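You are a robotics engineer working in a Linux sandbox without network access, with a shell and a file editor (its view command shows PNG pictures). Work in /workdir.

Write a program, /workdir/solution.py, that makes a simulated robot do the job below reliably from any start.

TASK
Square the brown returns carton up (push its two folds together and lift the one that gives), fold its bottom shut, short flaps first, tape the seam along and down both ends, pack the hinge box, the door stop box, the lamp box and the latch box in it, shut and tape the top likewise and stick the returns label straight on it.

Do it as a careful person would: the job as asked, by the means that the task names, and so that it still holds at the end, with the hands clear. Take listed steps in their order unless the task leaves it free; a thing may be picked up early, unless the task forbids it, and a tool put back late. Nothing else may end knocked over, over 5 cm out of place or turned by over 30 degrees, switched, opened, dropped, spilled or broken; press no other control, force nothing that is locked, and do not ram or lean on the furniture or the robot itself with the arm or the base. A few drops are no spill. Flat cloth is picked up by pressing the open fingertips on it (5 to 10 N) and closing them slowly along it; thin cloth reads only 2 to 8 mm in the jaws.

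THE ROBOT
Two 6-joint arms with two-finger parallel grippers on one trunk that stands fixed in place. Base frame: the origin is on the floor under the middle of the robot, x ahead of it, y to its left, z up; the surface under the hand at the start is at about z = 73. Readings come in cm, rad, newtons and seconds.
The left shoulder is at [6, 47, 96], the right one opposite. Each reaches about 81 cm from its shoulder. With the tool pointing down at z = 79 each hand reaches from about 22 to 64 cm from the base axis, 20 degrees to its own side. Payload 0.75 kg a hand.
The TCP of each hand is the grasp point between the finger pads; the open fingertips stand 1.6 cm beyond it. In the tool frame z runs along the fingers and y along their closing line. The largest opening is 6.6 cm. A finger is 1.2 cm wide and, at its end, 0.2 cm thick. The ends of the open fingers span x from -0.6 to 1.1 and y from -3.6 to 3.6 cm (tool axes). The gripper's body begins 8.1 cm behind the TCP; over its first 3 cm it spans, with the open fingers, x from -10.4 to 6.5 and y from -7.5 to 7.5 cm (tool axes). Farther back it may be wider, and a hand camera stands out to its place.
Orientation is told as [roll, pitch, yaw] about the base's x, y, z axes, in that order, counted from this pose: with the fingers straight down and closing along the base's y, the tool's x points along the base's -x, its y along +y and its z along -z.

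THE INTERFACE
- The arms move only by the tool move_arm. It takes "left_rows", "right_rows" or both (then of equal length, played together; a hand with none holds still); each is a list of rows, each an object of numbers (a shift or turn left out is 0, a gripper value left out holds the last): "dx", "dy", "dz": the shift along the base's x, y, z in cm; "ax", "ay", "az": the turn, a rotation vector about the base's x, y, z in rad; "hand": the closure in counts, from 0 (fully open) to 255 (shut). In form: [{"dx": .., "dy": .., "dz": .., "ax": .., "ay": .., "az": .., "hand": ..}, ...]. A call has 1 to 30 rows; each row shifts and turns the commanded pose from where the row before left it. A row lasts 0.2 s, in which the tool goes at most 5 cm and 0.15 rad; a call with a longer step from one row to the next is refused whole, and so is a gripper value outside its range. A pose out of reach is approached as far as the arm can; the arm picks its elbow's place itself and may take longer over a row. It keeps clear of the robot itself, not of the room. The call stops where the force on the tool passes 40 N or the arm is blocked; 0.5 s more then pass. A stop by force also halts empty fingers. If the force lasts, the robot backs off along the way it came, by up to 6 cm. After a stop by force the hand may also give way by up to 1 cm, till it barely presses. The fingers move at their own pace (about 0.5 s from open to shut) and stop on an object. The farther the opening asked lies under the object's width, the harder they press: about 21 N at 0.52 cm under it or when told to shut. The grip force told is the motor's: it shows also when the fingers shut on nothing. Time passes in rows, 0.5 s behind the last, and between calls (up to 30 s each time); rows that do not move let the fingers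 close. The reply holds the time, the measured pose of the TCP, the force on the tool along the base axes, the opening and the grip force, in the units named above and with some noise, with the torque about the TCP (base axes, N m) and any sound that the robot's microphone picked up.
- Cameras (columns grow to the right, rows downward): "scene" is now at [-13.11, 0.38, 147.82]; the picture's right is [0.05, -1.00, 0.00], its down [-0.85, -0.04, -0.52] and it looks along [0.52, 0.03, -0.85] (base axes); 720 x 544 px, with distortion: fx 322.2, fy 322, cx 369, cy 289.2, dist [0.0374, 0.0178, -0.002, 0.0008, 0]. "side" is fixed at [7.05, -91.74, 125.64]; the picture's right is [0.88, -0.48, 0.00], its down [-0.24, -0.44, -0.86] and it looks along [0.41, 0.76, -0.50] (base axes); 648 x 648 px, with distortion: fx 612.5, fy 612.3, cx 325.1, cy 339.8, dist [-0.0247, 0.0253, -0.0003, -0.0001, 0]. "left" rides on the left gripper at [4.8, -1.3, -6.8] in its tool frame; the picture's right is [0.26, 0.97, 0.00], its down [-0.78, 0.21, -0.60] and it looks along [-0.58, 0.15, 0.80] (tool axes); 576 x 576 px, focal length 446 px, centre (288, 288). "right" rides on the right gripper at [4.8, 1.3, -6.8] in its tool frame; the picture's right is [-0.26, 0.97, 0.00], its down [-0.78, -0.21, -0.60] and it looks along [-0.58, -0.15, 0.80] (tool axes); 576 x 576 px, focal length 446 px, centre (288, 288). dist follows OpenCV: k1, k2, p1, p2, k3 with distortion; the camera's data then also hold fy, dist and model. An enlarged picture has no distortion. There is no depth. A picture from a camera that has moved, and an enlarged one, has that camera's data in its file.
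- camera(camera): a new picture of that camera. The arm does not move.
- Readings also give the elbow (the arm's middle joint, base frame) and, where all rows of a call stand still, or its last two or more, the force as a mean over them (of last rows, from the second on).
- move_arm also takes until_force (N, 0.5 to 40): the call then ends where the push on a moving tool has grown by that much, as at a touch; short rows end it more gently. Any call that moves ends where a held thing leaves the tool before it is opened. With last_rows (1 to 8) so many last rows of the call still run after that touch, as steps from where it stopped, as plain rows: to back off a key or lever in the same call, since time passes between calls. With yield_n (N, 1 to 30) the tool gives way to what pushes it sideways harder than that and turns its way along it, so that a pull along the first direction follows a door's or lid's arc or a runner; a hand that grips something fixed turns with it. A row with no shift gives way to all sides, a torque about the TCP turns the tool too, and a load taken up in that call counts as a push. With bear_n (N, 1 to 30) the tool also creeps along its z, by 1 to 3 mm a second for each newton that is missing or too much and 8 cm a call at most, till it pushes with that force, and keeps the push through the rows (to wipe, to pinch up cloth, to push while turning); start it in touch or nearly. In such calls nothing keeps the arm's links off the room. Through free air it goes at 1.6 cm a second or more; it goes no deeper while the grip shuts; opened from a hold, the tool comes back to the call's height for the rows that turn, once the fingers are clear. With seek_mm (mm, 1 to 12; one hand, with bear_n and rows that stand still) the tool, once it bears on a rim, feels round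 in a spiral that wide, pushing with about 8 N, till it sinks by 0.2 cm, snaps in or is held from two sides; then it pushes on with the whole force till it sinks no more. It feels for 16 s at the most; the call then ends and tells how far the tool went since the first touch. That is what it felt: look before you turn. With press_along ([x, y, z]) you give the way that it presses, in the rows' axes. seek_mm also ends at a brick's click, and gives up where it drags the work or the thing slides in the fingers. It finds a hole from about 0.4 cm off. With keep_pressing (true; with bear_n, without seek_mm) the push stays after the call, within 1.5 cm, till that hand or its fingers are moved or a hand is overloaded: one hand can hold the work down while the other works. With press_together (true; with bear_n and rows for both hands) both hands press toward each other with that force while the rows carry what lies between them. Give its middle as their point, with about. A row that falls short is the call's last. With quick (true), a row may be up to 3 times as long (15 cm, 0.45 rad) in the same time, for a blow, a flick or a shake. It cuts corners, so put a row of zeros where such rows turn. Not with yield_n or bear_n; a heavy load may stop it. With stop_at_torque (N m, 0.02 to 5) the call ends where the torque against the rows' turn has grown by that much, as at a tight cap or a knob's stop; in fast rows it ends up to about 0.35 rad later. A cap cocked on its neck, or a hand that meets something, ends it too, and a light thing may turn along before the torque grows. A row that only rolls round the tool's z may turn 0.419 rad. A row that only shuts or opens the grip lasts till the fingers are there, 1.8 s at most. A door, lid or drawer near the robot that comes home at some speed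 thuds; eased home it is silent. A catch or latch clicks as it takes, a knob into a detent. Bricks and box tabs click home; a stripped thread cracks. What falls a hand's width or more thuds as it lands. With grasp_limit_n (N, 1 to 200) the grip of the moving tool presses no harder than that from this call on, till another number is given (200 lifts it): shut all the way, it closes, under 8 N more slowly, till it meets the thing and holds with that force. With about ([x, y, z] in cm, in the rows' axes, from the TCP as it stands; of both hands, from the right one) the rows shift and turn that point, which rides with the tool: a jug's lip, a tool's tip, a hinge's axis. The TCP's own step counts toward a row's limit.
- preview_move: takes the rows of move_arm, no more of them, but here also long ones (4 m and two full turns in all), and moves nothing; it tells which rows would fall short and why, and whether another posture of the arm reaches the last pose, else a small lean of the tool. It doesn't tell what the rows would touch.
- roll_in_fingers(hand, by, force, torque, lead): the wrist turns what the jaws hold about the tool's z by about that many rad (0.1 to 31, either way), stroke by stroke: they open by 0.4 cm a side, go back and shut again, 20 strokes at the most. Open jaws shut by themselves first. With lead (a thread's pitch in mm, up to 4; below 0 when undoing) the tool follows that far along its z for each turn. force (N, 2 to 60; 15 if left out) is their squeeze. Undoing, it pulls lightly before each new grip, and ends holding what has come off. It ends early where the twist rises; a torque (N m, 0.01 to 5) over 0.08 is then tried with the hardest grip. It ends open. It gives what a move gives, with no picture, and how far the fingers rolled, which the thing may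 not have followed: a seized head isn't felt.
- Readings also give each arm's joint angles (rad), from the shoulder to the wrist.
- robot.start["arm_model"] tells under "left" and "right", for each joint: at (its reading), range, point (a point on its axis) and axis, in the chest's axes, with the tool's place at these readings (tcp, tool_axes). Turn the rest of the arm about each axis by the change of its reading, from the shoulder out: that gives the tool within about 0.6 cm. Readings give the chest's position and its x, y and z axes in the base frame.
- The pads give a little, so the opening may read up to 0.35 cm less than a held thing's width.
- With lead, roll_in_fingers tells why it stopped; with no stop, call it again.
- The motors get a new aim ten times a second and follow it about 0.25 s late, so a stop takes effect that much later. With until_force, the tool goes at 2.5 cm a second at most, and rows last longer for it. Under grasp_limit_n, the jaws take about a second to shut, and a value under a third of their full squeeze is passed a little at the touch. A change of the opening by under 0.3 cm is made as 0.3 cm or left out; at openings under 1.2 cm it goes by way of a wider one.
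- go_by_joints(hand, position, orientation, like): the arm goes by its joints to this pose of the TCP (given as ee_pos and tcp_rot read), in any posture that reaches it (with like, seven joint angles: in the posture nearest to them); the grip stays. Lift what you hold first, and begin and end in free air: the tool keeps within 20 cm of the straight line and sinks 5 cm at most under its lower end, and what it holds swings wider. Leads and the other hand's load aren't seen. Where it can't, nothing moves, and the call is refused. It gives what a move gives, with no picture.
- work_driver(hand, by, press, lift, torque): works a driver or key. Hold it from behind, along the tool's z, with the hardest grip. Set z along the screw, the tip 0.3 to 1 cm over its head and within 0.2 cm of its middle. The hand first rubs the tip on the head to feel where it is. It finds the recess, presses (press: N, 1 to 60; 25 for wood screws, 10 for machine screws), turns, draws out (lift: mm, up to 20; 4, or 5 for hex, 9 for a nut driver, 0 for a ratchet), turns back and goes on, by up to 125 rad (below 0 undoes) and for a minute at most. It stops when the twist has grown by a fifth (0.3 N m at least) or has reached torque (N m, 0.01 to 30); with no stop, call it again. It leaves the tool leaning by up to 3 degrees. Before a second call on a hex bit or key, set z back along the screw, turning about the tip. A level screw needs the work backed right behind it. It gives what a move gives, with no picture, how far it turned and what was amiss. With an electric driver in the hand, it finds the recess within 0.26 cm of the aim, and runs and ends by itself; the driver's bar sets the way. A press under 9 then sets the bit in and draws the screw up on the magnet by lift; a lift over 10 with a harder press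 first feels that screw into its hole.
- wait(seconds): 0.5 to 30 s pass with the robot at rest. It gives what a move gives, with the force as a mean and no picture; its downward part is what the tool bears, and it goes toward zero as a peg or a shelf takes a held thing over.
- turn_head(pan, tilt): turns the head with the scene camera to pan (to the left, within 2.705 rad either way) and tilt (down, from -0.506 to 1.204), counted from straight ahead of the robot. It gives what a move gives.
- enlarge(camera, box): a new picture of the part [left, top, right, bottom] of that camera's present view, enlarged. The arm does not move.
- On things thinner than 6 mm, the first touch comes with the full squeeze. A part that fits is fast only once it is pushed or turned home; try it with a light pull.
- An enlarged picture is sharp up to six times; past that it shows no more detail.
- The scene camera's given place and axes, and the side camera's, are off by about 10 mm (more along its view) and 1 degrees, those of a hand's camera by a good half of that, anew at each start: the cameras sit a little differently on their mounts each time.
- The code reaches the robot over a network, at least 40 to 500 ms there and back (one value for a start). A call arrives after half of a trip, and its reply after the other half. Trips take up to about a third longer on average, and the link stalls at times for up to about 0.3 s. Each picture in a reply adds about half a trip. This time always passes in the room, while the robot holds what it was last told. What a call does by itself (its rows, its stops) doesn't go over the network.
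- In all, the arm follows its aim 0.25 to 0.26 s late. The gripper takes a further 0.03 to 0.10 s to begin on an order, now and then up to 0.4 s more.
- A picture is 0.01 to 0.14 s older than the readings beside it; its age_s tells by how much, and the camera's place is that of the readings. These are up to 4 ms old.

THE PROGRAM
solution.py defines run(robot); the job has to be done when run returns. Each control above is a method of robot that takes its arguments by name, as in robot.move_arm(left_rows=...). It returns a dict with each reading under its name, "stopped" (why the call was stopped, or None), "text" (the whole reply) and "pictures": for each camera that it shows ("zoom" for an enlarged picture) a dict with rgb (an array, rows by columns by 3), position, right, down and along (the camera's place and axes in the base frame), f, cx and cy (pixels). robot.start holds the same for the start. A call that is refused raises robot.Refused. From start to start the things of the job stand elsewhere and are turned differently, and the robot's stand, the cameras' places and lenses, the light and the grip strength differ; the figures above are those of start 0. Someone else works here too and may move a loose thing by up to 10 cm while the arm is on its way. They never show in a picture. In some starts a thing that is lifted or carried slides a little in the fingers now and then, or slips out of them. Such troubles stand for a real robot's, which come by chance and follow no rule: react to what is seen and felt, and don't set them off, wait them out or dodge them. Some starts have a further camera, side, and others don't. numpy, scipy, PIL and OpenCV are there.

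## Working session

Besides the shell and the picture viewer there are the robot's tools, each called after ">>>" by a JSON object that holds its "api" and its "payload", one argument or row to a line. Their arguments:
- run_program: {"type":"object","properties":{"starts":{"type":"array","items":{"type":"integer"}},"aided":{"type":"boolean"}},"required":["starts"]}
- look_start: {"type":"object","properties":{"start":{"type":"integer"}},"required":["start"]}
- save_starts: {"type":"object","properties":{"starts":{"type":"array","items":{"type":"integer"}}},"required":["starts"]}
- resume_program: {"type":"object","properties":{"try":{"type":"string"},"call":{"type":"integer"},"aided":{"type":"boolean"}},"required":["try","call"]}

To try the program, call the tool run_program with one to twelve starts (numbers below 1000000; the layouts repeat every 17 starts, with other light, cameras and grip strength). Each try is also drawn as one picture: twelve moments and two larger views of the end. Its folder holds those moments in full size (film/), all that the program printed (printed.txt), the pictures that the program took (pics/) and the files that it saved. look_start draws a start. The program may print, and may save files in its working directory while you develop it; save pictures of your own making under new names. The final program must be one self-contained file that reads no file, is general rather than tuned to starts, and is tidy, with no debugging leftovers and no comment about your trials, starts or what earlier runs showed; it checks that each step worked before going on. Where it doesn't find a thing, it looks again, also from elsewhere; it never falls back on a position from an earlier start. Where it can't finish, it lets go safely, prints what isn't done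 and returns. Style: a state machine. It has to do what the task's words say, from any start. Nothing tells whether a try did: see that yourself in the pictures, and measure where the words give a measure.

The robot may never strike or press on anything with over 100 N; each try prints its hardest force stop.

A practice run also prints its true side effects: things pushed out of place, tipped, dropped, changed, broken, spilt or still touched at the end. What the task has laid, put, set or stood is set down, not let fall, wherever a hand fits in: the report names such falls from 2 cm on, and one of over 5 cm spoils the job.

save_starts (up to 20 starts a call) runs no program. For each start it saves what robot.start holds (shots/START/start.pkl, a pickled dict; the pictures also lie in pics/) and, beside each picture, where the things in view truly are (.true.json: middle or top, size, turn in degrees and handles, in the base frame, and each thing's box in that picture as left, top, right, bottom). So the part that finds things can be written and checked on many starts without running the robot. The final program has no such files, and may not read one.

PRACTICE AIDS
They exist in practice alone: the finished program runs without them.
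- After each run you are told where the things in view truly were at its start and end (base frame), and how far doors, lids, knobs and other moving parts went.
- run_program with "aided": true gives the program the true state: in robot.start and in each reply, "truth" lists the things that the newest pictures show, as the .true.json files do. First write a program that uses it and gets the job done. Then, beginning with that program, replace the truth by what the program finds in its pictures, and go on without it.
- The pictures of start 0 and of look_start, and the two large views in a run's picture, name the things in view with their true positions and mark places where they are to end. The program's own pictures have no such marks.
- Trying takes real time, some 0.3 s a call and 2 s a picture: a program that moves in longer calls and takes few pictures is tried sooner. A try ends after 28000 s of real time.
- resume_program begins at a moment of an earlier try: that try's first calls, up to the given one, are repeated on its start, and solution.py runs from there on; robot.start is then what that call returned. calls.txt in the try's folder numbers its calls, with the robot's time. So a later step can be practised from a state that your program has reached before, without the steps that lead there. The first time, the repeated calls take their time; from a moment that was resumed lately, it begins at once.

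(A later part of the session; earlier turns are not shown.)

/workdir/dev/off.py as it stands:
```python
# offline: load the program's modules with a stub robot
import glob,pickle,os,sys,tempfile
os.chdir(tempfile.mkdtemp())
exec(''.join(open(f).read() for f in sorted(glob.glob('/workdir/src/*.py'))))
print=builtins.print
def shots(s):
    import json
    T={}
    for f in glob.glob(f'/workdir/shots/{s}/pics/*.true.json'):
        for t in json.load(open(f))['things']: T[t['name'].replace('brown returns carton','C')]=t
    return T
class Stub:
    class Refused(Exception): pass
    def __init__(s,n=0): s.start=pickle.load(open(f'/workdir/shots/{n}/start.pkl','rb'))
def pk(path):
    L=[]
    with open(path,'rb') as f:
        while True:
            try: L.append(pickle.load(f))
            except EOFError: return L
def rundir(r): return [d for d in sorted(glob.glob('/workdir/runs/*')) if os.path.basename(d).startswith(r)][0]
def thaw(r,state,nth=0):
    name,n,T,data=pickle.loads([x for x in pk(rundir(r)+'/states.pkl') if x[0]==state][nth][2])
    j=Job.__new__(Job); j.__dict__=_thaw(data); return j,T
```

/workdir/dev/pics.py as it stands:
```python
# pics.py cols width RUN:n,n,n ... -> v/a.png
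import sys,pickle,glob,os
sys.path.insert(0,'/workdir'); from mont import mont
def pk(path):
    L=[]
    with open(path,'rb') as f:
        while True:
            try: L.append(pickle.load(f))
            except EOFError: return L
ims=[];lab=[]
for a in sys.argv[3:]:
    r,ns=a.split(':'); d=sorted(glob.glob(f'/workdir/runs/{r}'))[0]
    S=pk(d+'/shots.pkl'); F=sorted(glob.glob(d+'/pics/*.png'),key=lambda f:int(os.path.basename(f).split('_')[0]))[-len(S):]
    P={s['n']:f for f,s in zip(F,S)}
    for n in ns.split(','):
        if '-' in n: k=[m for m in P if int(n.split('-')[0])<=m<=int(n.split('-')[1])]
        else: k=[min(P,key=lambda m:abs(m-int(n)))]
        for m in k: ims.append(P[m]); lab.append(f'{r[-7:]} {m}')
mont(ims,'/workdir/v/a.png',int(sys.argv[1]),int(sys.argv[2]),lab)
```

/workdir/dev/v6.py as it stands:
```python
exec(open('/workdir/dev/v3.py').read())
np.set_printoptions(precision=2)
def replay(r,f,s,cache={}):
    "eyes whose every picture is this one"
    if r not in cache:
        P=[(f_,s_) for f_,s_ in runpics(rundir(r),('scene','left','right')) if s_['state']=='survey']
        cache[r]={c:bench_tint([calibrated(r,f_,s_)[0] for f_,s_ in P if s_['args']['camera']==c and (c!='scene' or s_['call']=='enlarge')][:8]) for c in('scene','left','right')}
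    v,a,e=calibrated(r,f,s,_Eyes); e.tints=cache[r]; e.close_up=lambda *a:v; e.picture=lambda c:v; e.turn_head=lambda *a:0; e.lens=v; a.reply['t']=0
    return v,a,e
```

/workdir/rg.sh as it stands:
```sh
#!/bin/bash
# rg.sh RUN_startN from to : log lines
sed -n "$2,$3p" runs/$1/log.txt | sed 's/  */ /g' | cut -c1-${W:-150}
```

```bash
cd /workdir; cat src/z_dev.py | cut -c1-220; ls runs | tail -16
```

```text
# ================================================================ dev only
import pickle, builtins, traceback, warnings, os, time
warnings.filterwarnings('ignore')
np.set_printoptions(precision=1,suppress=True,linewidth=220)
_log=open('log.txt','w')
def print(*a,**k):
    _log.write(' '.join(map(str,a))+'\n'); _log.flush()
class Spy:
    "counts calls, keeps the newest truth, stores pictures' truth"
    def __init__(s,robot):
        s.robot=robot; s.Refused=robot.Refused; s.start=robot.start; s.T={}; s.last={}; s.n=0; s.t=robot.start.get('t',0); s.note(robot.start); s.state=''; s.reply=robot.start
    def note(s,r):
        s.t=r.get('t',s.t)
        if 'left_ee_pos' in r: s.reply=r
        if r.get('truth') is not None and r.get('pictures'):
            s.last={t['name'].replace('brown returns carton','C'):t for t in r['truth']}; s.T.update(s.last)
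    def __getattr__(s,name):
        if name.startswith('__'): raise AttributeError(name)
        def f(**k):
            try: r=getattr(s.robot,name)(**k)
            except s.Refused as e: print('   ! refused',name,str(e)[:150]); raise
            s.n+=1; s.note(r)
            if name in('camera','enlarge'):
                with open('shots.pkl','ab') as o: pickle.dump(dict(n=s.n,state=s.state,call=name,args=k,truth=r.get('truth'),reply={a:b for a,b in s.reply.items() if a.startswith(('left_','right_'))}),o)
                return r
            ex=[l for l in r['text'].split('\n') if l and not l.startswith(('t:','left_','right_','chest','head ','head:','left joints','right joints','stops so far','hardest press'))]
            if ex: print(f'   ! {s.n} {s.t}',str(ex)[:200])
            if FILM and s.state in FILM and name=='move_arm':
                j=s.job; j.arms.reply=r; snap(s,j.carton.lid.p,FILM[s.state],CAM); c,up=true_carton(s.last,j.carton); a=j.arms; print(' ~',s.n,cs_(c).split('|')[0].replace('roll ','r'),'L',c.lid.local(a.pose(LEFT).at((0,
            if TRACE and s.state in TRACE and name!='wait':
                a=s.job.arms; a.reply=r
                for h in HANDS:
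                    if (BOTH or h+'_rows' in k) and name=='move_arm': st(a,h)
            return r
        return f
BOTH=False; RENAME={}; FILM={}; CAM='side'; TRACE=(); STOP=None; RESUME=None; HOOK={}
def st(a,h,tag=''):
    print(f'  {tag} n={a.robot.n} t={a.robot.t} {h[0]} p{a.pose(h).p} err{a.error(h)} P{a.goal[h].force} F{a.force(h)} w{a.opening(h)}')
def _proj(c,P):
    P=np.asarray(P,float)-c['position']; return np.array([c['f']*(P@c['right'])/(P@c['along'])+c['cx'],c['f']*(P@c['down'])/(P@c['along'])+c['cy']])
def snap(robot,P,rad=20,cam='side'):
    if not hasattr(Spy,'cams'): Spy.cams={}
    if cam not in Spy.cams:
        try: Spy.cams[cam]=robot.camera(camera=cam)['pictures'][cam]
        except robot.Refused: Spy.cams[cam]=None
    if Spy.cams[cam] is None: return snap(robot,P,rad,'scene')
    c=Spy.cams[cam]; uv=_proj(c,P); s=c['f']*rad/np.linalg.norm(np.array(P)-c['position']); H,W=c['rgb'].shape[:2]
    return robot.enlarge(camera=cam,box=[int(max(0,uv[0]-1.32*s)),int(max(0,uv[1]-s)),int(min(W,uv[0]+1.32*s)),int(min(H,uv[1]+s))])
def cs_(c): return f'({c.x:.1f},{c.y:.1f}) yaw {c.yaw:.0f} roll {c.roll:.0f} th {c.corner:.1f} N{c.near:.0f} F{c.far:.0f} L{c.left:.0f} R{c.right:.0f} | '+' '.join(f'{x:.0f}' for x in c[9:])
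def true_carton(T,guess):
    "the model fitted to the true parts; gives the carton and its height above resting"
    best=None; W=('front','back','left','right')
    for flip,spun in itertools.product((0,1),(0,1)):
        w=list(W)
        if flip: w[:2]=w[1::-1]
        if spun: w=[w[1],w[0],w[3],w[2]]
        ends=('top','bottom') if flip else('bottom','top')
        names=['C' if x=='front' else f'C {x} wall' for x in w]+[f'C {x} {e} flap' for e in ends for x in w]
        v=np.array(guess,float)
        for k,f in(('C left wall',0),('C right wall',0),('C back wall',1)):
            if k in T: v[4]=180-T[k]['now'] if f!=flip else T[k]['now']
        for i,k in enumerate(names[4:]):
            if k in T: v[5+i]=T[k]['now']
        idx=[i for i,k in enumerate(names) if k in T]
        if len(idx)<3: return guess,0
        P=np.array([T[names[i]]['centre'] for i in idx])
        def f(x): return np.r_[(carton_panels(np.r_[x[:4],v[4:]])[0][idx]+x[4]*Z-P).ravel(),1e-3*(x[2:4]-v[2:4])]
        r=least_squares(f,np.r_[v[:4],0]); cost=r.cost+1e-3*(abs(wrap(r.x[2]-guess.yaw))+abs(wrap(r.x[3]-guess.roll)))
        if best is None or cost<best[0]: best=cost,Carton(*r.x[:2],wrap(r.x[2]),wrap(r.x[3]),*v[4:]),r.x[4]
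    return best[1:]
def true_gun(t,G0):
    c,h=np.array(t['centre']),np.array(t['handles'][0])
    def f(x):
        G=exp(x)@G0; u=G[:,0]
        return np.r_[(G@[9.35,1.8,0]-(c-h))/.06,(np.degrees(np.arccos(np.clip(G[2,2],-1,1)))-t['tilt'])/.4,(u[1]*cos(t['yaw'])-u[0]*sin(t['yaw']))/.01,x/.15]
    return Pose(h,exp(least_squares(f,np.zeros(3)).x)@G0)
class TrueEyes(Cameras): pass
_Eyes=Eyes
def _f(x,n=1): return '('+' '.join(f'{v:.{n}f}' for v in x)+')'
class Eyes(_Eyes):
    @property
    def robot(s): return s.arms.robot
    def calibrate(s):
        _Eyes.calibrate(s); print('    calibrated',*[np.degrees(s.arms.offset[h]) for h in HANDS],[_f(t,2) for t in s.tints.values()])
    def fit_carton(s,*a,**k):
        r=_Eyes.fit_carton(s,*a,**k); s.q=getattr(s,'q',[])+[r[1].quality]; return r
    def _carton(s,f,guess,*a,**k):
        s.q=[]; c=None; n=s.robot.n+1
        with open('looks.pkl','ab') as o: pickle.dump((n,f.__name__,tuple(guess),k,s.card),o)
        try: c=f(s,guess,*a,**k); return c
        finally:
            e=''
            if s.robot.last:
                t,up=true_carton(s.robot.last,c or guess); d=np.array(c or guess)-t; d[7:9]*=min(t.near,t.far)<35
                if (abs(d[:9])>[.5,.5,1.5,5,2.5,7,7,12,12]).any() or abs(up)>.6: e=f'ERR {_f(d[:9])} up {up:.1f}'
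            print(f'    carton n={n}',cs_(c).split('|')[0] if c else None,f'q{max(s.q+[-1]):.2f}',e)
    def carton(s,guess,**k): return s._carton(_Eyes.carton,guess,**k)
    def carton_anyhow(s,guess,*a): return s._carton(_Eyes.carton_anyhow,guess,*a)
    def examine(s,solid,guess,*a,**k):
        p,T=_Eyes.examine(s,solid,guess,*a,**k); c=solid.parts[0].colour; e=''
        name={'orange':'blue tape gun','white':'returns label','grey':'spares tray',**{v:k for k,v in BOX_COLOURS.items()}}.get(c); t=s.robot.last.get(name)
        if t and 'centre' in t:
            if c=='orange': G=true_gun(t,p.R); e='err roller '+_f(G.local(p.at(ROLLER))-ROLLER)+_f(np.degrees(log(G.R.T@p.R)))
            else: e='err '+_f([*(p.p-t['centre'])[:2],wrap(azimuth(p.R[:,0])-t['yaw'],90)])
        if c=='orange' and 1<s.arms.opening(RIGHT)<3: h=p.inverse()@s.arms.pose(RIGHT); e+=' held '+_f(h.p)+_f(np.degrees(log(GUN_HELD.R@h.R.T)))
        print(f'    see n={s.robot.n} {k.get("camera","")} {name or c} {_f(p.p)} {azimuth(p.R[:,0]):.0f} moved {norm(p.p-guess.p):.1f} q{T.quality:.2f} a{T.area[0]:.0f}/{T.whole:.0f}',e); return p,T
    def tape_shows(s,*a):
        r=_Eyes.tape_shows(s,*a); print('    tape',_f(r*100,0)); return r
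    def contents(s,c):
        r=_Eyes.contents(s,c); print(f'    inside n={s.robot.n}',r); return r
_label_error=Job.label_error
def _le(s):
    e=_label_error(s); print('    label off',e and (_f(e.p[:2]),round(float(azimuth(e.R[:,0])),1))); return e
Job.label_error=_le
_steady=Job.steady
def _st(s,o):
    _steady(s,o); a=s.arms; print('    steady',s.carton.lid.local(a.pose(LEFT).at(1.6*Z)).round(2).tolist(),'P',a.goal[LEFT].force[2],'F',a.force(LEFT))
Job.steady=_st
def run(robot):
    robot=Spy(robot)
    if RESUME:
        name,robot.n,robot.T,data=pickle.loads(RESUME); job=Job.__new__(Job); job.__dict__=_thaw(data); name=RENAME.get(name,name); job.arms.robot=robot; robot.reply=job.arms.reply; [job.__dict__.setdefault(k,v) for k,v 
    else: name='survey'; job=Job(robot)
    robot.job=job; state=getattr(job,name); counts={}
    try:
        while state:
            name=robot.state=state.__name__; counts[name]=counts.get(name,0)+1
            job.eyes.overviews={}; job.arms.robot=None; job.mishaps=None; job.arms.reply={k:v for k,v in job.arms.reply.items() if k not in('pictures','truth','arm_model')}
            with open('states.pkl','ab') as o: pickle.dump((name,robot.n,pickle.dumps((name,robot.n,robot.T,_freeze(job.__dict__)))),o)
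            job.arms.robot=robot; job.mishaps=(Trouble,)
            print(f'== {name} n={robot.n} t={robot.t}')
            if STOP and STOP(name,job) or counts[name]>LOOPS or job.troubles>TROUBLES: break
            if name in HOOK: HOOK[name](job)
            state=job.step(state) if RECOVER else state()
    except Exception:
        print('FAILED',''.join(traceback.format_exc().splitlines(True)[-9:])); snap(robot,(40,-15,85),34)
        for h in HANDS: st(job.arms,h)
LOOPS=5; RECOVER=False; TROUBLES=8
import io
class _P(pickle.Pickler):
    def persistent_id(s,o):
        return o.__name__ if isinstance(o,type) and globals().get(o.__name__) is o and o.__module__==Pose.__module__ else None
class _U(pickle.Unpickler):
    def persistent_load(s,n): return globals()[n]
def _freeze(o):
    b=io.BytesIO(); _P(b).dump(o); return b.getvalue()
def _thaw(b): return _U(io.BytesIO(b)).load()
102_start8
103_start8
104_start12
104_start17
104_start19
104_start20
104_start21
104_start22
104_start24
104_start26
104_start27
104_start28
104_start30
104_start33
105_start22
106_start22
```

```bash
cd /workdir; cat dev/w4.py | cut -c1-240; cat dev/x1.py | cut -c1-220; cat dev/sub.py; nproc; W=170 ./rg.sh 104_start26 1 45
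```

```text
exec(open('/workdir/dev/off.py').read())
def thaw2(r,state,nth=0):
    j,T=thaw(r,state,nth); SHOULDER.update({h:SHOULDER_AS_TOLD[h]+j.arms.shift[h] for h in HANDS}); return j
def shot(r,n): return [s for s in pk(rundir(r)+'/shots.pkl') if s['n']==n][0]
if __name__=='__main__':
  for r,n,k in (('099_start0',890,1),('099_start8',1019,-5)):
    j=thaw2(r,'tape_left_end',-1); a=j.arms; a.reply=shot(r,n)['reply']; c=j.carton
    print(r,'steady',c.lid.local(a.pose(LEFT).at(1.6*Z)),a.posture(LEFT),a.force(LEFT))
    q=nearest_posture(LEFT,raised(LEFT,a.pose(LEFT),6,a.posture(LEFT)),a.posture(LEFT)); print(' risen',c.lid.local(forward(LEFT,q).at(1.6*Z)),q)
    J=[x for x in pk(rundir(r)+'/states.pkl') if x[0]=='recover']; 
    for i,x in enumerate(J):
        if x[1]>n: break
    j2=thaw2(r,'recover',i); b=j2.arms
    for h in HANDS: print(' after',h,b.pose(h).p,c.lid.local(b.pose(h).at(1.6*Z)),b.posture(h),b.force(h))
    print(' park',inverse(LEFT,PARK[LEFT]))
import sys,glob
exec(''.join(open(f).read() for f in sorted(glob.glob('/workdir/src/[a-g]*.py'))))
class R:
    start=__import__('pickle').load(open(sorted(glob.glob('/workdir/shots/*/start.pkl'))[0],'rb')); Refused=KeyError
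j=Job(R())
def way(L):
    return [(TAPE_END + 4, -2, 70), (TAPE_END, -TAPE_DROP, 70), (TAPE_END, 2, 70), (3, 2, 76), (-12, 2, 100),(-13, 2, L), (-TAPE_END-1, 1.4, L),(-TAPE_END+1.5, -TAPE_DROP, L),(-TAPE_END - 1.5, -TAPE_DROP, L), (-TAPE_END 
for other in (0,90):
  for hold in (35,53):
    j.held=Pose(np.array([4.7,0,-.4]),tool(0,hold,180)).inverse()
    for x,y,yaw in ((38.5,-22,-55),(35.3,-22,-63),(36,-19,-60),(38.5,-18,-55),(41,-22,-50),(38.5,-26,-55)):
        j.carton=Carton(x,y,yaw,0,90,90,90,90,90,*[other]*4)
        print(other,hold,(x,y,yaw),[round(float(j.arms.leeway(RIGHT,[j.roller(*s).pose for s in way(L)])),2) for L in (140,145,150,158)])
def sub(f,a,b,n=1):
    f='/workdir/src/'+f+'.py' if '/' not in f else f
    s=open(f).read(); assert a in s,(f,a); open(f,'w').write(s.replace(a,b) if n==0 else s.replace(a,b,n))
def cut(f,a,b,new):
    "replace from the start of a up to the start of b"
    f='/workdir/src/'+f+'.py' if '/' not in f else f
    s=open(f).read(); i=s.index(a); j=s.index(b,i+1) if b else len(s); open(f,'w').write(s[:i]+new+s[j:])
2
== survey n=0 t=0.0
 calibrated [ 0.3 0.3 -0.3 -0.9 -3. 2.3] [-0.5 -0.2 0.2 2.1 1.5 -1. ] ['(0.14 0.24 4.89)', '(0.09 0.21 4.97)', '(0.15 0.26 4.76)']
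== take_in n=58 t=64.7
 see n=62 scene brown (43.0 -21.5 73.0) -90 moved 0.0 q0.59 a869/869 
 carton n=64 (42.7,-21.3) yaw -91 roll 90 th 2.9 N0 F0 L0 R0 q0.73 
 see n=65 scene blue tape gun (33.4 -54.7 75.9) 13 moved 0.0 q0.58 a125/150 err roller (0.1 -0.2 0.0)(-0.0 -0.0 0.4)
 see n=66 scene hinge box (29.0 18.0 73.4) -68 moved 0.0 q0.80 a25/32 err (-0.1 -0.1 0.6)
 see n=67 scene door stop box (32.7 8.5 73.4) -68 moved 0.0 q0.67 a30/34 err (-0.2 -0.1 0.6)
 see n=68 scene lamp box (36.2 20.8 73.4) -68 moved 0.0 q0.84 a27/35 err (-0.2 -0.1 0.7)
 see n=69 scene latch box (40.2 11.4 73.4) -68 moved 0.0 q0.76 a27/33 err (-0.1 -0.1 0.7)
 see n=70 spares tray (34.9 14.8 73.0) -68 moved 0.4 q0.26 a187/259 
 see n=71 scene returns label (52.2 22.3 80.5) -23 moved 0.1 q0.54 a174/185 err (-0.2 -0.0 0.6)
 see n=72 returns label (52.2 22.2 80.5) -24 moved 0.1 q0.92 a57/61 err (-0.2 -0.1 0.1)
== drag_flat n=72 t=64.7
 carton n=73 (42.7,-21.3) yaw -91 roll 90 th 3.4 N0 F0 L0 R0 q0.73 
 carton n=76 (42.7,-21.3) yaw -91 roll 90 th 2.9 N0 F0 L0 R0 q0.70 
== drag_flat n=82 t=93.0
 carton n=83 (45.0,-18.8) yaw -91 roll 90 th 3.3 N0 F0 L0 R0 q0.66 
== open_up n=83 t=93.0
 carton n=90 (45.0,-18.8) yaw -91 roll 90 th 3.3 N0 F0 L0 R0 q0.64 
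 carton n=112 (45.9,-17.9) yaw -89 roll 90 th 15.0 N0 F0 L0 R0 q0.40 
== push_out n=112 t=136.8
== stand_up n=112 t=136.8
 carton n=116 None q0.22 
stand_up: the carton does not stand as it should
== recover n=116 t=141.8
 carton n=119 None q0.41 
FAILED ~~~~~~~~~~~~^^^^^^^^^^^^^^^^^^^^^^^^^^^^^^^^^^^^^^^^^^^^^^^^
 File "solution.py", line 1088, in support
 a, b, seen = cv2.split(sample(self.maps[sigma], pixels))
 ~~~~~~^^^^^^^^^^^^^^^^^^^^^^^^^^
 File "solution.py", line 856, in sample
 return cv2.remap(image, np.float32(pixels), None, cv2.INTER_LINEAR)
 ~~~~~~~~~^^^^^^^^^^^^^^^^^^^^^^^^^^^^^^^^^^^^^^^^^^^^^^^^^^^
cv2.error: OpenCV(4.12.0) /io/opencv/modules/imgproc/src/imgwarp.cpp:1703: error: (-215:Assertion failed) !_map1.empty() in function 'remap'


 n=174 t=255.5 l p[ 26.7 50.1 100.9] err[ 0.1 -0. 0. ] P[0. 0. 0.] F[0.1 0.3 1.1] w0.0
 n=174 t=255.5 r p[ 26.7 -53.9 100.9] err[ 0.3 -0.1 0.1] P[0. 0. 0.] F[0. 0.1 0.7] w6.58
```

```bash
cd /workdir; grep -a -n "hold_long_flaps" runs/104_start28/log.txt | head -3; grep -a -n "hold_long_flaps" runs/104_start33/log.txt | head -3; n=$(grep -a -n "== hold_long_flaps" runs/104_start28/log.txt | head -1 | cut -d: -f1); W=120 ./rg.sh 104_start28 $((n-8)) $((n+22)); echo; n=$(grep -a -n "== hold_long_flaps" runs/104_start33/log.txt | head -1 | cut -d: -f1); W=120 ./rg.sh 104_start33 $((n-8)) $((n+16))
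```

```text
96:== hold_long_flaps n=299 t=407.8
290:== hold_long_flaps n=833 t=1272.6
293:== hold_long_flaps n=842 t=1289.5
87:== hold_long_flaps n=321 t=516.0
90:== hold_long_flaps n=336 t=542.5
114:== hold_long_flaps n=395 t=644.0
 see n=292 scene blue tape gun (32.5 -68.7 75.9) 11 moved 0.0 q0.75 a135/155 err roller (-0.1 -0.1 -0.0)(0.0 0.0 0.6)
 see n=293 scene hinge box (36.3 5.3 73.4) 85 moved 0.0 q0.67 a27/34 err (-0.2 0.0 -0.0)
 see n=294 scene door stop box (37.2 15.5 73.4) 85 moved 0.0 q0.88 a35/36 err (-0.2 0.0 -0.2)
 see n=295 scene lamp box (28.6 6.0 73.4) 85 moved 0.0 q0.79 a36/37 err (-0.1 0.0 -0.1)
 see n=296 scene latch box (29.3 16.2 73.4) 85 moved 0.0 q0.83 a32/34 err (-0.1 0.0 -0.0)
 see n=297 spares tray (33.2 11.2 73.0) 85 moved 0.5 q0.42 a169/263 
 see n=298 scene returns label (49.0 4.7 80.5) 21 moved 0.0 q0.55 a160/168 err (-0.1 -0.0 -0.4)
 see n=299 returns label (49.0 4.7 80.5) 21 moved 0.0 q0.92 a59/63 err (-0.1 -0.0 -0.3)
== hold_long_flaps n=299 t=407.8
 carton n=300 (36.7,-22.8) yaw -63 roll 0 th 92.1 N87 F83 L90 R94 q0.73 
 carton n=304 (36.7,-22.8) yaw -63 roll 0 th 92.3 N86 F82 L90 R94 q0.74 ERR (-0.0 0.1 -0.2 -0.1 1.0 -4.5 -8.0 0.0 0.0) u
== check_long_flaps n=307 t=423.6
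 carton n=308 (36.7,-22.7) yaw -63 roll 0 th 92.3 N86 F83 L90 R94 q0.76 ERR (-0.0 0.1 -0.3 -0.1 1.0 -4.6 -7.2 0.0 0.0) u
== fetch_gun n=308 t=423.6
 see n=309 scene blue tape gun (32.5 -68.7 75.9) 11 moved 0.0 q0.76 a134/155 
 see n=313 scene blue tape gun (32.5 -68.8 75.9) 12 moved 0.0 q0.76 a132/155 err roller (-0.1 -0.0 -0.0)(0.0 0.0 0.7)
== tape_right_end n=318 t=439.2
 carton n=320 (36.7,-22.7) yaw -63 roll 0 th 92.3 N86 F83 L90 R94 q0.66 ERR (-0.0 0.1 -0.3 -0.1 1.0 -4.6 -7.4 0.0 0.0) u
 see n=321 blue tape gun (49.8 -48.1 110.5) 135 moved 0.3 q0.69 a99/141 err roller (-0.2 -0.1 0.3)(-0.3 -0.5 -0.1) held 
 see n=323 blue tape gun (49.3 -47.4 108.9) 117 moved 0.0 q0.63 a102/140 err roller (-0.2 0.1 0.2)(-0.6 -0.2 0.4) held (
 ! 325 451.1 ['heard: rip']
 ! 326 453.9 ['heard: rip']
 carton n=328 (36.7,-22.7) yaw -63 roll 0 th 92.3 N86 F83 L90 R94 q0.64 ERR (-0.0 0.1 -0.3 -0.1 1.0 -4.7 -7.8 0.0 0.0) u
 see n=329 blue tape gun (46.3 -41.8 115.4) 117 moved 0.1 q0.70 a98/142 err roller (-0.2 -0.1 0.4)(-1.3 -0.6 -0.3) held 
 ! 331 459.6 ['heard: rip']
 ! 332 461.8 ['heard: rip']
 see n=333 blue tape gun (44.1 -37.6 114.6) 117 moved 0.1 q0.64 a98/142 err roller (-0.1 0.2 0.2)(0.1 -0.2 0.6) held (4.
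 ! 334 464.3 ['heard: rip']
 see n=335 blue tape gun (42.0 -33.4 115.2) 115 moved 0.0 q0.69 a86/140 err roller (-0.2 -0.1 0.1)(0.9 -0.1 -0.0) held (
 carton n=336 (36.7,-22.7) yaw -63 roll 0 th 92.6 N86 F82 L90 R94 q0.66 ERR (-0.1 0.1 -0.2 -0.1 1.3 -4.4 -8.2 0.0 0.0) u
== tape_left_end n=336 t=464.3

== crease_right_flap n=286 t=462.5
 ! 291 472.6 ['stopped in row 1 (right hand): the held thing left the tool; the commanded pose is now the measured one']
== fold_far_flap n=294 t=476.6
 carton n=298 (37.4,-19.6) yaw -58 roll 0 th 90.5 N2 F-6 L102 R90 q0.73 
 carton n=305 (36.1,-21.4) yaw -65 roll 0 th 91.1 N3 F89 L89 R92 q0.70 
== fold_near_flap n=305 t=493.4
== check_long_flaps n=319 t=512.6
 carton n=320 (36.0,-21.1) yaw -65 roll 0 th 92.0 N87 F90 L89 R92 q0.81 
== hold_long_flaps n=321 t=516.0
 carton n=322 (36.1,-21.1) yaw -64 roll 0 th 90.9 N56 F53 L89 R92 q0.74 
 carton n=330 (36.2,-21.1) yaw -63 roll 0 th 90.2 N59 F54 L89 R92 q0.60 
== hold_long_flaps n=336 t=542.5
 carton n=337 (36.1,-24.5) yaw -52 roll 0 th 90.6 N58 F53 L89 R92 q0.62 
 carton n=341 (36.0,-24.4) yaw -52 roll 0 th 91.2 N58 F52 L89 R92 q0.64 
== check_long_flaps n=345 t=555.3
 carton n=346 (35.9,-24.2) yaw -51 roll 0 th 89.3 N87 F90 L89 R92 q0.77 
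== fetch_gun n=346 t=555.3
 see n=347 scene blue tape gun (39.9 -49.2 75.9) 7 moved 0.0 q0.70 a67/152 
 see n=351 scene blue tape gun (39.9 -49.2 75.9) 7 moved 0.0 q0.66 a60/152 err roller (0.1 -0.1 -0.0)(0.0 0.0 0.5)
== tape_right_end n=357 t=575.7
 carton n=360 (36.2,-24.5) yaw -51 roll 0 th 89.0 N87 F90 L89 R92 q0.76 ERR (0.5 -0.4 0.2 -0.9 -0.5 -2.8 -0.5 -0.0 0.0) 
 see n=361 blue tape gun (53.4 -46.7 110.7) 118 moved 0.5 q0.68 a91/126 err roller (-0.2 0.3 0.1)(-0.7 -0.1 1.2) held (4
 see n=363 blue tape gun (53.5 -46.2 109.0) 130 moved 0.1 q0.60 a93/128 err roller (-0.2 0.0 0.0)(1.0 0.1 0.7) held (4.9
tape_right_end: the tape has not caught on the wall
== recover n=370 t=604.7
```

```bash
cd /workdir; W=110 ./rg.sh 104_start28 283 312; echo; grep -a -v '^    see\|heard' runs/104_start33/log.txt | tail -32 | sed 's/  */ /g' | cut -c1-110; grep -a "held" runs/104_start33/log.txt | tail -2 | sed 's/.*held/held/';  grep -a "held" runs/104_start28/log.txt | tail -2 | sed 's/.*held/held/'; python3 dev/pics.py 3 520 104_start26:112,116,119
```

```text
 ! 816 1235.2 ['heard: snap']
 see n=822 blue tape gun (32.9 -68.2 88.8) 8 moved 1.0 q0.75 a123/153 err roller (-0.1 0.1 0.2)(0.3 -0.1 0.5) 
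 carton n=829 (37.8,-21.9) yaw -58 roll 0 th 89.1 N89 F91 L96 R101 q0.83 
 see n=830 scene blue tape gun (33.4 -67.7 75.9) 0 moved 1.3 q0.75 a129/153 err roller (-0.1 -0.1 0.0)(-0.0 -0
 see n=831 spares tray (32.9 10.8 73.0) 85 moved 0.0 q0.59 a264/264 
 see n=832 scene returns label (49.0 4.7 80.5) 21 moved 0.1 q0.56 a160/168 err (-0.1 -0.0 -0.3)
 see n=833 returns label (49.0 4.7 80.5) 21 moved 0.1 q0.92 a59/63 err (-0.1 -0.0 -0.2)
== hold_long_flaps n=833 t=1272.6
 carton n=834 (37.9,-21.8) yaw -58 roll 0 th 89.1 N89 F91 L96 R101 q0.83 
 carton n=838 (37.8,-21.8) yaw -58 roll 0 th 89.0 N89 F91 L96 R101 q0.83 
== hold_long_flaps n=842 t=1289.5
 carton n=843 (38.6,-21.3) yaw -54 roll 0 th 89.3 N90 F91 L96 R101 q0.83 
 carton n=848 (38.6,-21.2) yaw -53 roll 0 th 88.8 N90 F90 L96 R101 q0.79 
== hold_long_flaps n=853 t=1306.8
 carton n=854 (39.4,-22.4) yaw -54 roll 0 th 89.4 N91 F91 L96 R101 q0.79 
 carton n=858 (39.4,-22.4) yaw -55 roll 0 th 89.0 N90 F91 L96 R101 q0.71 
== hold_long_flaps n=862 t=1319.3
 carton n=863 (38.5,-21.2) yaw -55 roll 0 th 89.5 N90 F91 L96 R101 q0.82 
 carton n=869 (38.5,-21.1) yaw -55 roll 0 th 88.9 N90 F89 L96 R101 q0.77 
== hold_long_flaps n=875 t=1338.6
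 carton n=876 (39.2,-22.2) yaw -55 roll 0 th 89.0 N90 F91 L96 R101 q0.81 
 carton n=880 (39.2,-22.2) yaw -55 roll 0 th 89.0 N90 F91 L96 R101 q0.73 
== hold_long_flaps n=884 t=1351.0
 carton n=885 (38.5,-21.2) yaw -55 roll 0 th 89.0 N90 F91 L96 R101 q0.81 
 carton n=891 (38.4,-21.1) yaw -55 roll 0 th 88.7 N91 F91 L96 R101 q0.74 
== hold_long_flaps n=896 t=1369.6
 carton n=897 (39.1,-22.2) yaw -55 roll 0 th 89.0 N90 F92 L96 R101 q0.82 
 carton n=901 (39.1,-22.2) yaw -55 roll 0 th 89.0 N90 F91 L96 R101 q0.74 
== hold_long_flaps n=905 t=1382.1
 carton n=906 (38.5,-21.2) yaw -55 roll 0 th 89.0 N90 F91 L96 R101 q0.81 

 carton n=456 (38.0,-15.5) yaw -22 roll 0 th 88.8 N48 F48 L87 R91 q0.64 
== hold_long_flaps n=464 t=778.8
 carton n=465 (38.1,-15.5) yaw -22 roll 0 th 88.5 N48 F47 L87 R91 q0.63 
 carton n=470 (38.0,-15.6) yaw -22 roll 0 th 88.4 N48 F47 L87 R91 q0.68 
== hold_long_flaps n=475 t=810.9
 carton n=476 (47.5,-19.1) yaw -46 roll 0 th 89.5 N48 F47 L87 R91 q0.65 
 carton n=480 (47.4,-19.1) yaw -45 roll 0 th 89.3 N48 F46 L87 R91 q0.64 
== hold_long_flaps n=484 t=827.5
 carton n=485 (43.3,-16.3) yaw -57 roll 0 th 89.3 N48 F47 L87 R91 q0.68 
 carton n=490 (43.3,-16.4) yaw -57 roll 0 th 89.5 N49 F47 L87 R91 q0.65 
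== hold_long_flaps n=495 t=848.6
 carton n=496 (44.0,-18.0) yaw -54 roll 0 th 89.1 N53 F47 L87 R91 q0.63 
 carton n=501 (44.0,-18.1) yaw -54 roll 0 th 89.5 N55 F47 L87 R91 q0.64 ERR (0.3 -0.1 -0.3 -0.0 0.5 7.3 0.3 -0
== hold_long_flaps n=506 t=870.0
 carton n=507 (45.2,-19.5) yaw -56 roll 0 th 89.6 N50 F47 L87 R91 q0.64 
 carton n=511 (45.3,-19.5) yaw -56 roll 0 th 89.6 N52 F48 L87 R91 q0.60 
== hold_long_flaps n=515 t=885.9
 carton n=516 (44.6,-18.1) yaw -55 roll 0 th 89.3 N48 F47 L87 R91 q0.63 
 carton n=520 (44.6,-18.1) yaw -55 roll 0 th 89.4 N53 F47 L87 R91 q0.63 
== hold_long_flaps n=524 t=901.6
 carton n=525 (43.7,-16.8) yaw -55 roll 0 th 89.8 N51 F47 L87 R91 q0.67 
 carton n=530 (43.8,-16.9) yaw -54 roll 0 th 89.5 N51 F47 L87 R91 q0.66 
== hold_long_flaps n=535 t=923.1
 carton n=536 (44.8,-18.4) yaw -55 roll 0 th 89.3 N49 F47 L87 R91 q0.63 
 carton n=540 (44.8,-18.4) yaw -54 roll 0 th 89.5 N54 F47 L87 R91 q0.64 
== hold_long_flaps n=544 t=939.1
 carton n=545 (43.9,-17.1) yaw -55 roll 0 th 89.4 N49 F47 L87 R91 q0.68 
 carton n=550 (44.0,-17.2) yaw -54 roll 0 th 89.4 N49 F47 L87 R91 q0.63 
== hold_long_flaps n=555 t=961.0
 carton n=556 (45.0,-18.7) yaw -55 roll 0 th 89.5 N49 F47 L87 R91 q0.63 
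 carton n=560 (45.0,-18.7) yaw -55 roll 0 th 89.5 N54 F47 L87 R91 q0.64 
== hold_long_flaps n=564 t=976.6
held (4.7 0.0 -0.8)(0.7 3.0 -0.0)
held (4.7 0.2 -1.1)(0.6 2.8 2.0)
held (4.7 0.0 -0.6)(0.5 -13.2 -2.3)
held (4.4 0.1 -0.8)(-0.4 -28.5 0.6)
```

View /workdir/v/a.png

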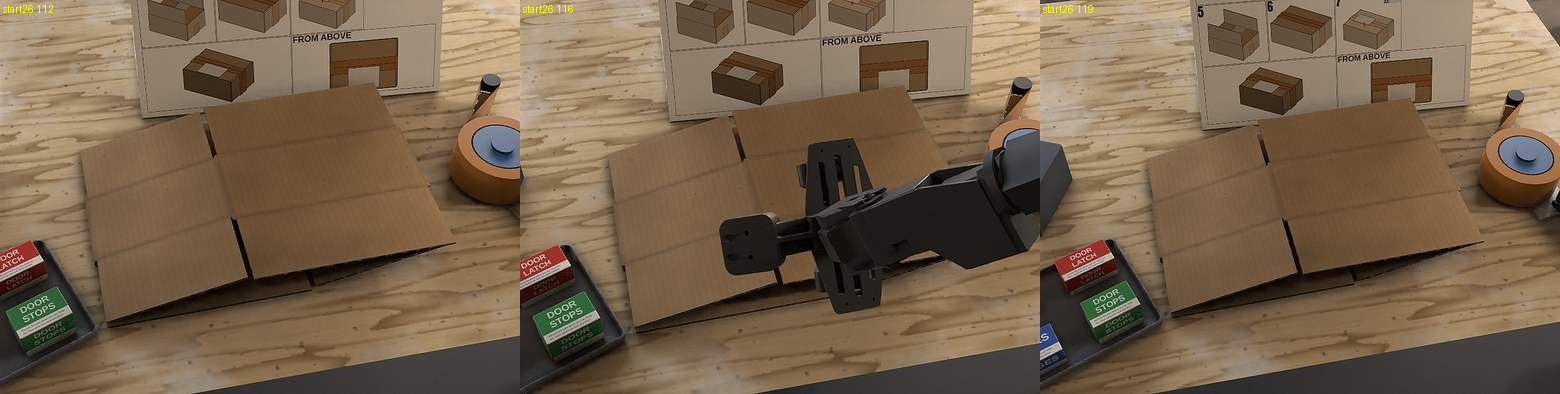

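```bash
cd /workdir; cat dev/x4.py | cut -c1-200; sed -n 1,95p src/d_look.py
```

```text
exec(open('/workdir/dev/v6.py').read())
exec(open('/workdir/dev/w4.py').read().split("if __name__")[0].split('\n',1)[1])
def at(r,n):
    f,s=[(f,s) for f,s in runpics(rundir(r),('scene','left','right')) if s['n']==n][0]
    return replay(r,f,s)
for r,n,k in (('099_start2',626,1),('099_start8',1040,-5)):
    v,a,e=at(r,n); j=thaw2(r,'recover',k); e.card=j.eyes.card; t=time.time()
    print(r,j.stage,cs_(j.carton)); c=e.carton_anyhow(j.carton,(0,) if j.stage>=TOP else (0,90,-90,180),j.stage in(BOTTOM,TOP)); print('  ->',cs_(c),round(time.time()-t,1))
j=thaw2('099_start2','recover',1)
for n,f in ((633,lambda e:e.gun(j.gun,j.carton)),(653,lambda e:e.box('latch box',j.boxes['latch box'],j.tray,j.carton,j.gun).pose),(654,lambda e:e.tray(j.tray)),(655,lambda e:e.label(j.label,j.carton)
    v,a,e=at('099_start2',n); e.card=j.eyes.card; t=time.time()
    try: print(n,f(e).p,round(time.time()-t,1))
    except Trouble as x: print(n,x,round(time.time()-t,1))
print(j.gun.p)


# ---------------------------------------------------------------- the eyes

GLANCES = (HEAD, (-0.65, 0.95), (0.35, 0.95))
ON_BENCH, PLAIN = (1, 1, 0, 0, 0, 6), 0.33
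HALF_TURN, FULL_TURN = range(-180, 0, 15), range(-180, 180, 15)


def anywhere(places):
    return True


class Eyes(Cameras):
    """Finds the things of the job in the pictures."""

    def __init__(self, arms):
        super().__init__(arms)
        self.card, self.overviews, self.screen = 0.11, {}, None

    def sight(self, camera, middle=None, radius=None, loads=True):
        """A new picture; the arms may be in the way, and so may the carton while it is set as a screen."""
        view = self.picture(camera) if camera in HANDS else self.close_up(middle, radius)
        balls = [arm_balls(hand, self.arms.posture(hand), self.arms.carried(hand) if loads else
                           hand_balls(hand, self.arms.opening(hand))) for hand in HANDS]
        return Sight(view, self.tints[camera], self.card, [np.concatenate(part) for part in zip(*balls)], self.screen)

    def overview(self, glance):
        """Pictures of the whole bench, or of one end of it, which serve till something has moved."""
        self.turn_head(*glance)
        now = self.arms.reply["t"]
        if now not in self.overviews:
            ys = (-52, -15, 22) if glance == HEAD else (-65, -30) if glance[0] < 0 else (15, 50)
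            self.overviews = {now: [self.sight("scene", (45, y, BENCH), 29) for y in ys]}
        return self.overviews[now]

    def examine(self, solid, guess, doubts=ON_BENCH, camera="scene", pivot=None, turns=(0,)):
        """A close look at a thing where it is thought to be: its pose and its tally."""
        low, high = solid.corners.min(0), solid.corners.max(0)
        sight = self.sight(camera, guess.at((low + high) / 2), norm(high - low) / 2 + 3, loads=False)
        fit, pivot = SolidFit(sight, solid, self.rng), (low + high) / 2 if pivot is None else pivot
        return max((fit.refine(guess.turned(Z, angle, guess.p), doubts, pivot) for angle in turns), key=lambda found: found[1].worth[0])

    def candidates(self, solids, height, yaws, plausible=anywhere):
        """Where a thing may be, the likelier places first: from the head, turned three ways, and from the hands."""
        for camera, glance in [("scene", glance) for glance in GLANCES] + [(hand, HEAD) for hand in HANDS]:
            found = []
            for solid, sight in itertools.product(solids, [self.sight(camera)] if camera in HANDS else self.overview(glance)):
                fit = SolidFit(sight, solid, self.rng)
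                found += [(*fit.refine(pose, ON_BENCH, solid.corners.mean(0)), solid)
                          for pose in fit.search(height, yaws, plausible)]
            found.sort(key=lambda f: -f[1].worth[0])
            for pose, _, solid in [f for f in found if f[1].quality > 0.15][:4]:
                for viewpoint in dict.fromkeys([("scene", HEAD), (camera, glance)]):
                    self.turn_head(*viewpoint[1])
                    yield pose, solid, viewpoint[0]

    def find(self, name, solids, height, yaws, near=None, plausible=anywhere, carton=None, turns=(0,)):
        """Looks for a thing where it was, and then everywhere; gives its pose and the shape that it has."""
        self.screen = carton
        try:
            for guess, solid, camera in itertools.chain([(near, solids[0], "scene")] * (near is not None),
                                                        self.candidates(solids, height, yaws, plausible)):
                pose, tally = self.examine(solid, guess, camera=camera, turns=turns)
                stayed = near is not None and norm(pose.p - near.p) < 0.8
                if tally.quality > (0.6 if guess is near and not stayed else PLAIN) and tally.area[0] > (0.15 if stayed else 0.5) * tally.whole:
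                    return pose, solid
        finally:
            self.screen = None
            self.turn_head(*HEAD)
        raise Trouble(f"the {name} is nowhere to be seen")

    def gun(self, near, carton):
        return self.find("tape gun", [GUN_SOLID], BENCH + GUN_HEIGHT, FULL_TURN, near, lambda places: places[:, 1] < 10, carton)[0]

    def held_gun(self, guess, droop):
        """The gun in the fingers, between whose pads it may have slid and turned."""
        pose, tally = self.examine(GUN_SOLID, guess, (0.12 * droop, 0.25, 0.12 * droop, 1.5, droop, 2.5), pivot=GUN_HELD.p)
        if tally.quality < 0.2 and tally.area[0] > 60:
            raise Trouble("the tape gun does not sit in the fingers as it should")
        return pose if tally.quality > PLAIN and tally.area[0] > 45 else guess

    def label(self, near, carton):
        pose = self.find("label", [FEEDER_SOLID], BENCH + FEEDER[2], FULL_TURN, near, carton=carton)[0]
        return self.loose_label(pose, (0.5, 0.5, 0, 0, 0, 2)) or pose

    def loose_label(self, guess, doubts=(1.5, 1.5, 0, 0, 0, 6)):
        """The label where it lies or is held, or None if it is not about there."""
        pose, tally = self.examine(LABEL_SOLID, guess, doubts)
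        return pose if tally.quality > 0.25 and tally.votes[0] > 12 else None

    def tray(self, near):
        """The tray where it was, unless it plainly stands elsewhere; the boxes and the carton may hide most of it."""
        pose, tally = self.examine(TRAY_SOLID, near)
        if tally.quality < 0.2 or norm(pose.p - near.p) > 1.2:
```

```bash
cd /workdir; cat src/d_fit.py
```

```text
# ---------------------------------------------------------------- fitting shapes to pictures

SIGMAS = COARSE, MEDIUM, FINE = 3, 1.3, 0.3
LEDGE = np.c_[(12, 0) + CORNERS * (6, 62), [83.3] * 4]


def widen(mask, by):
    return cv2.dilate(np.uint8(mask), np.ones((2 * by + 1,) * 2, np.uint8)) > 0


def ramp(value, low, high):
    return np.clip((value - low) / (high - low), 0, 1)


class Sight:
    """A picture's colours, counted from those of the bench, and where the robot is in the way."""

    def __init__(self, view, tint, card, balls, carton=None):
        small = cv2.resize(view.rgb, None, fx=0.5, fy=0.5, interpolation=cv2.INTER_AREA)
        self.view = view = View(small, view.pose, view.f / 2, (view.centre - 0.5) / 2)
        red, warm, light = cv2.split(hues(blur(small, 0.8)) - tint)
        blue, lime = ramp(-warm, 0.33, 0.43), ramp(warm - 2 * red, 0.35, 0.6)
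        grey = np.maximum(ramp(-warm, 0.1, 0.18) * ramp(-red, -0.1, 0) * (1 - blue), ramp(-light, 1.5, 1.8))
        self.shades = {
            "blue": blue, "green": lime * (red < -0.12), "yellow": lime * (red > -0.12), "grey": grey,
            "red": ramp(red - warm, 0.3, 0.55), "shadow": ramp(-light, 0.7, 1),
            "white": grey * ramp(light, -0.15, 0.15), "dark": grey * ramp(-light, 0, 0.2),
            "orange": ramp(red + 0.11 * np.minimum(light, -0.3), card + 0.02, card + 0.07) * (light > -1.4) * (warm > 0),
            "brown": ramp(red, card - 0.06, card - 0.02), "dim": ramp(-light, 1.25, 1.4),
            "sheen": ramp(red - warm / 3, 0.05, 0.08) * ramp(light, -0.2, -0.1)}
        self.vivid = sum(self.shades[colour] for colour in BOX_COLOURS.values()) > 0.5
        self.hues, self.dim = np.dstack([red, warm, light]), light < -2.2
        screen = np.zeros(small.shape[:2], np.uint8)
        for centre, radius in zip(*balls):
            depth = view.pose.local(centre)[2]
            if depth > 5:
                cv2.circle(screen, view.pixels(centre).astype(int), int(view.f * (1.2 * radius + 1) / depth), 1, -1)
        if view.pose.local(LEDGE)[:, 2].min() > 5:
            cv2.fillConvexPoly(screen, view.pixels(LEDGE).astype(np.int32), 1)
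        metal = (red < -0.065) | (warm < -0.1) | (red < 0.04) & (light < -0.9)
        self.hidden = widen((screen > 0) & metal & ~self.vivid, 2)
        if carton is not None and view.pose.local(outline(carton.blocks()))[:, 2].min() > 3:
            cv2.fillConvexPoly(screen, cv2.convexHull(view.pixels(outline(carton.blocks())).astype(np.int32)), 2)
            self.hidden |= (screen == 2) & (self.shades["orange"] < 0.5) & ~self.vivid & ~metal

    def edges(self, where):
        """How clear an edge each pixel lies on, as a vector at twice the angle of its normal."""
        logs = np.log(blur(self.view.rgb, 0.6) + 12)
        channels = np.stack([logs.mean(-1), 2.5 * blur(logs[..., 0] - logs[..., 1], 0.7)], -1)
        dy, dx = np.gradient(channels, axis=(0, 1))
        a, b, energy = (blur(v.sum(-1), 0.6) for v in (dx * dx - dy * dy, 2 * dx * dy, dx * dx + dy * dy))
        return np.stack([a, b], -1) * (blur(widen(where, 3), 1) / (2.5 * blur(energy, 2.5) + 0.03 ** 2))[..., None]


class Tally(NamedTuple):
    """For each shape: its colours' votes and its area in view (square cm), its cm of edge found and in view, its whole area."""
    votes: np.ndarray
    area: np.ndarray
    found: np.ndarray
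    length: np.ndarray
    whole: float = 0.0

    @property
    def worth(self):
        return 0.4 * self.votes + self.found - 0.2 * self.length

    @property
    def quality(self):
        """From about 0 for a shape that is not there to 1 for one whose colours and edges all show."""
        return float(min(self.votes[0] / (self.area[0] + 3), 1.3 * self.found[0] / (self.length[0] + 3)))


class Fit:
    """Scores shapes by the edges found along their lines, and by the votes of the pixels that their faces cover."""

    def __init__(self, sight, where, unseen, rng):
        self.view, self.rng = sight.view, rng
        maps = np.dstack([sight.edges(where), ~unseen])
        self.maps = {sigma: blur(maps, sigma) * np.float32([*[np.hypot(1, sigma / 1.2) ** 0.7] * 2, 1]) for sigma in SIGMAS}

    def scale(self, points):
        return self.view.f / self.view.pose.local(points)[..., 2].mean()

    def support(self, points, steps, weights, sigma):
        """The cm of edge found, and the cm in view, along short steps at the points of each shape."""
        pixels = self.view.pixels(points)
        dx, dy = np.moveaxis(self.view.pixels(points + steps) - pixels, -1, 0)
        a, b, seen = cv2.split(sample(self.maps[sigma], pixels))
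        length = np.hypot(dx, dy) + 1e-6
        weights = weights * seen * length / self.scale(points)
        return (weights * (a * (dy * dy - dx * dx) - 2 * b * dx * dy) / length ** 2).sum(-1), weights.sum(-1)

    def climb(self, score, start, spread, sigmas, count):
        """Draws trials round a guess and closes in on the best ones."""
        free = np.flatnonzero(spread)
        best, mean, shape = start, start, np.diag(np.asarray(spread, float)[free] ** 2)
        for sigma in sigmas:
            trials = np.tile(mean, (count, 1))
            trials[2:, free] += self.rng.normal(size=(count - 2, len(free))) @ np.linalg.cholesky(shape).T
            trials[1] = best
            elite = trials[np.argsort(-score(trials, sigma))[:count // 7]]
            steps = (elite - mean)[:, free]
            best, mean = elite[0], elite.mean(0)
            shape = 0.25 * shape + 0.75 * (0.5 * steps.T @ steps / len(steps) + 0.5 * np.cov(steps.T))
        return best


def unlikeliness(off, doubts):
    return np.log1p((off / (np.asarray(doubts) + 1e-6)) ** 2 / 2).sum(-1)


class CartonFit(Fit):
    def __init__(self, sight, rng):
        brown, covered = sight.shades["brown"], sight.shades["orange"] > 0.5
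        super().__init__(sight, blur(brown, 1.5) > 0.6, sight.hidden | widen(covered | sight.vivid, 3), rng)
        sure = ~(sight.hidden | covered | sight.vivid | sight.dim | (sight.shades["white"] > 0.5))
        self.votes = cv2.resize(np.float32(np.dstack([(2 * brown - 1) * sure, sure])), None, fx=0.5, fy=0.5,
                                interpolation=cv2.INTER_AREA)

    def cover(self, faces):
        """The votes and the area, in square cm, under each carton's faces."""
        sums = []
        for polygons in np.round((self.view.pixels(faces) / 2 - 0.25) * 16).astype(np.int32):
            mask = np.zeros(self.votes.shape[:2], np.uint8)
            for polygon in polygons:
                cv2.fillConvexPoly(mask, polygon, 1, cv2.LINE_8, 4)
            sums.append(np.array(cv2.mean(self.votes, mask)[:2]) * cv2.countNonZero(mask))
        return np.transpose(sums) * (2 / self.scale(faces)) ** 2

    def tally(self, cartons, sigma, count=6):
        """The panels may hide one another's edges, and a fold shows as an edge only as far as it is bent."""
        middles, frames = carton_panels(cartons)
        weights = np.ones((len(cartons), 12, 4))
        weights[:, :4, 1::2], weights[:, 4:, 0] = 0.5, 0
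        weights[:, :4, 2], weights[:, :4, 0] = ramp(abs(cartons[:, 5:9]), 0, 40), ramp(abs(cartons[:, 9:]), 0, 40)
        facing = (frames[..., 2] * unit(self.view.pose.p - middles)).sum(-1)
        middles = middles + frames[..., 2] * (CARD / 4 * np.clip(4 * facing, -1, 1))[..., None]
        weights[..., 1:] *= ramp(abs(facing), 0.02, 0.16)[..., None]
        corners = middles[..., None, :] + (CORNERS * PANEL_HALVES[:, None, :2]) @ np.swapaxes(frames[..., :2], -1, -2)
        steps = np.repeat((np.roll(corners, -1, -2) - corners)[..., None, :] / count, count, -2)
        points = (corners[..., None, :] + (np.arange(count)[:, None] + 0.5) * steps).reshape(len(cartons), -1, 3)
        weights = np.repeat(weights.reshape(len(cartons), -1), count, -1)
        used = weights.any(0)
        points, steps, weights = points[:, used], steps.reshape(points.shape)[:, used], weights[:, used]
        into = np.float32(np.swapaxes(frames, -1, -2))
        eye = into @ np.float32(self.view.pose.p - middles)[..., None]
        rays = into @ np.swapaxes(np.float32(points - self.view.pose.p), -1, -2)[:, None]
        behind = (eye[..., 2, :] + rays[..., 2, :]) * np.sign(eye[..., 2, :]) < -0.28
        share = -eye[..., 2, :] / np.where(behind, rays[..., 2, :], 1)
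        for axis in (0, 1):
            behind &= abs(eye[..., axis, :] + share * rays[..., axis, :]) < np.float32(PANEL_HALVES[:, axis, None])
        return Tally(*self.cover(corners), *self.support(points, steps, weights * ~behind.any(1), sigma))

    def refine(self, guess, doubts):
        """The carton that fits best, where each of its numbers may be off by about its doubt, and its tally."""
        guess = np.array(guess)

        def score(cartons, sigma):
            crossed = np.minimum(cartons[:, 5:7].max(1) - 20, 82 - cartons[:, 7:9].min(1))
            impossible = np.maximum([crossed, cartons[:, 5:7].max(1) - 91, 2 * (2 - cartons[:, 4])], 0).sum(0)
            return self.tally(cartons, sigma).worth - 2 * impossible - 8 * unlikeliness(cartons - guess, doubts)

        best = self.climb(score, guess, doubts * (np.arange(13) < 5), [COARSE] * 6, 120)
        for sigma, spread in ((MEDIUM, [0.6, 0.6, 2, 2, 2] + [4] * 8), (FINE, [0.15, 0.15, 0.5, 0.7, 0.7] + [1.5] * 8)):
            for flap in 5 + np.flatnonzero(doubts[5:]):
                trials = np.tile(best, (70, 1))
                trials[1:, flap] = np.linspace(-30, 140, 69)
                best = trials[np.argmax(score(trials, MEDIUM))]
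            best = self.climb(score, best, np.minimum(doubts, spread), [sigma] * 6, 120)
        return Carton(*best), self.tally(best[None], FINE)
```

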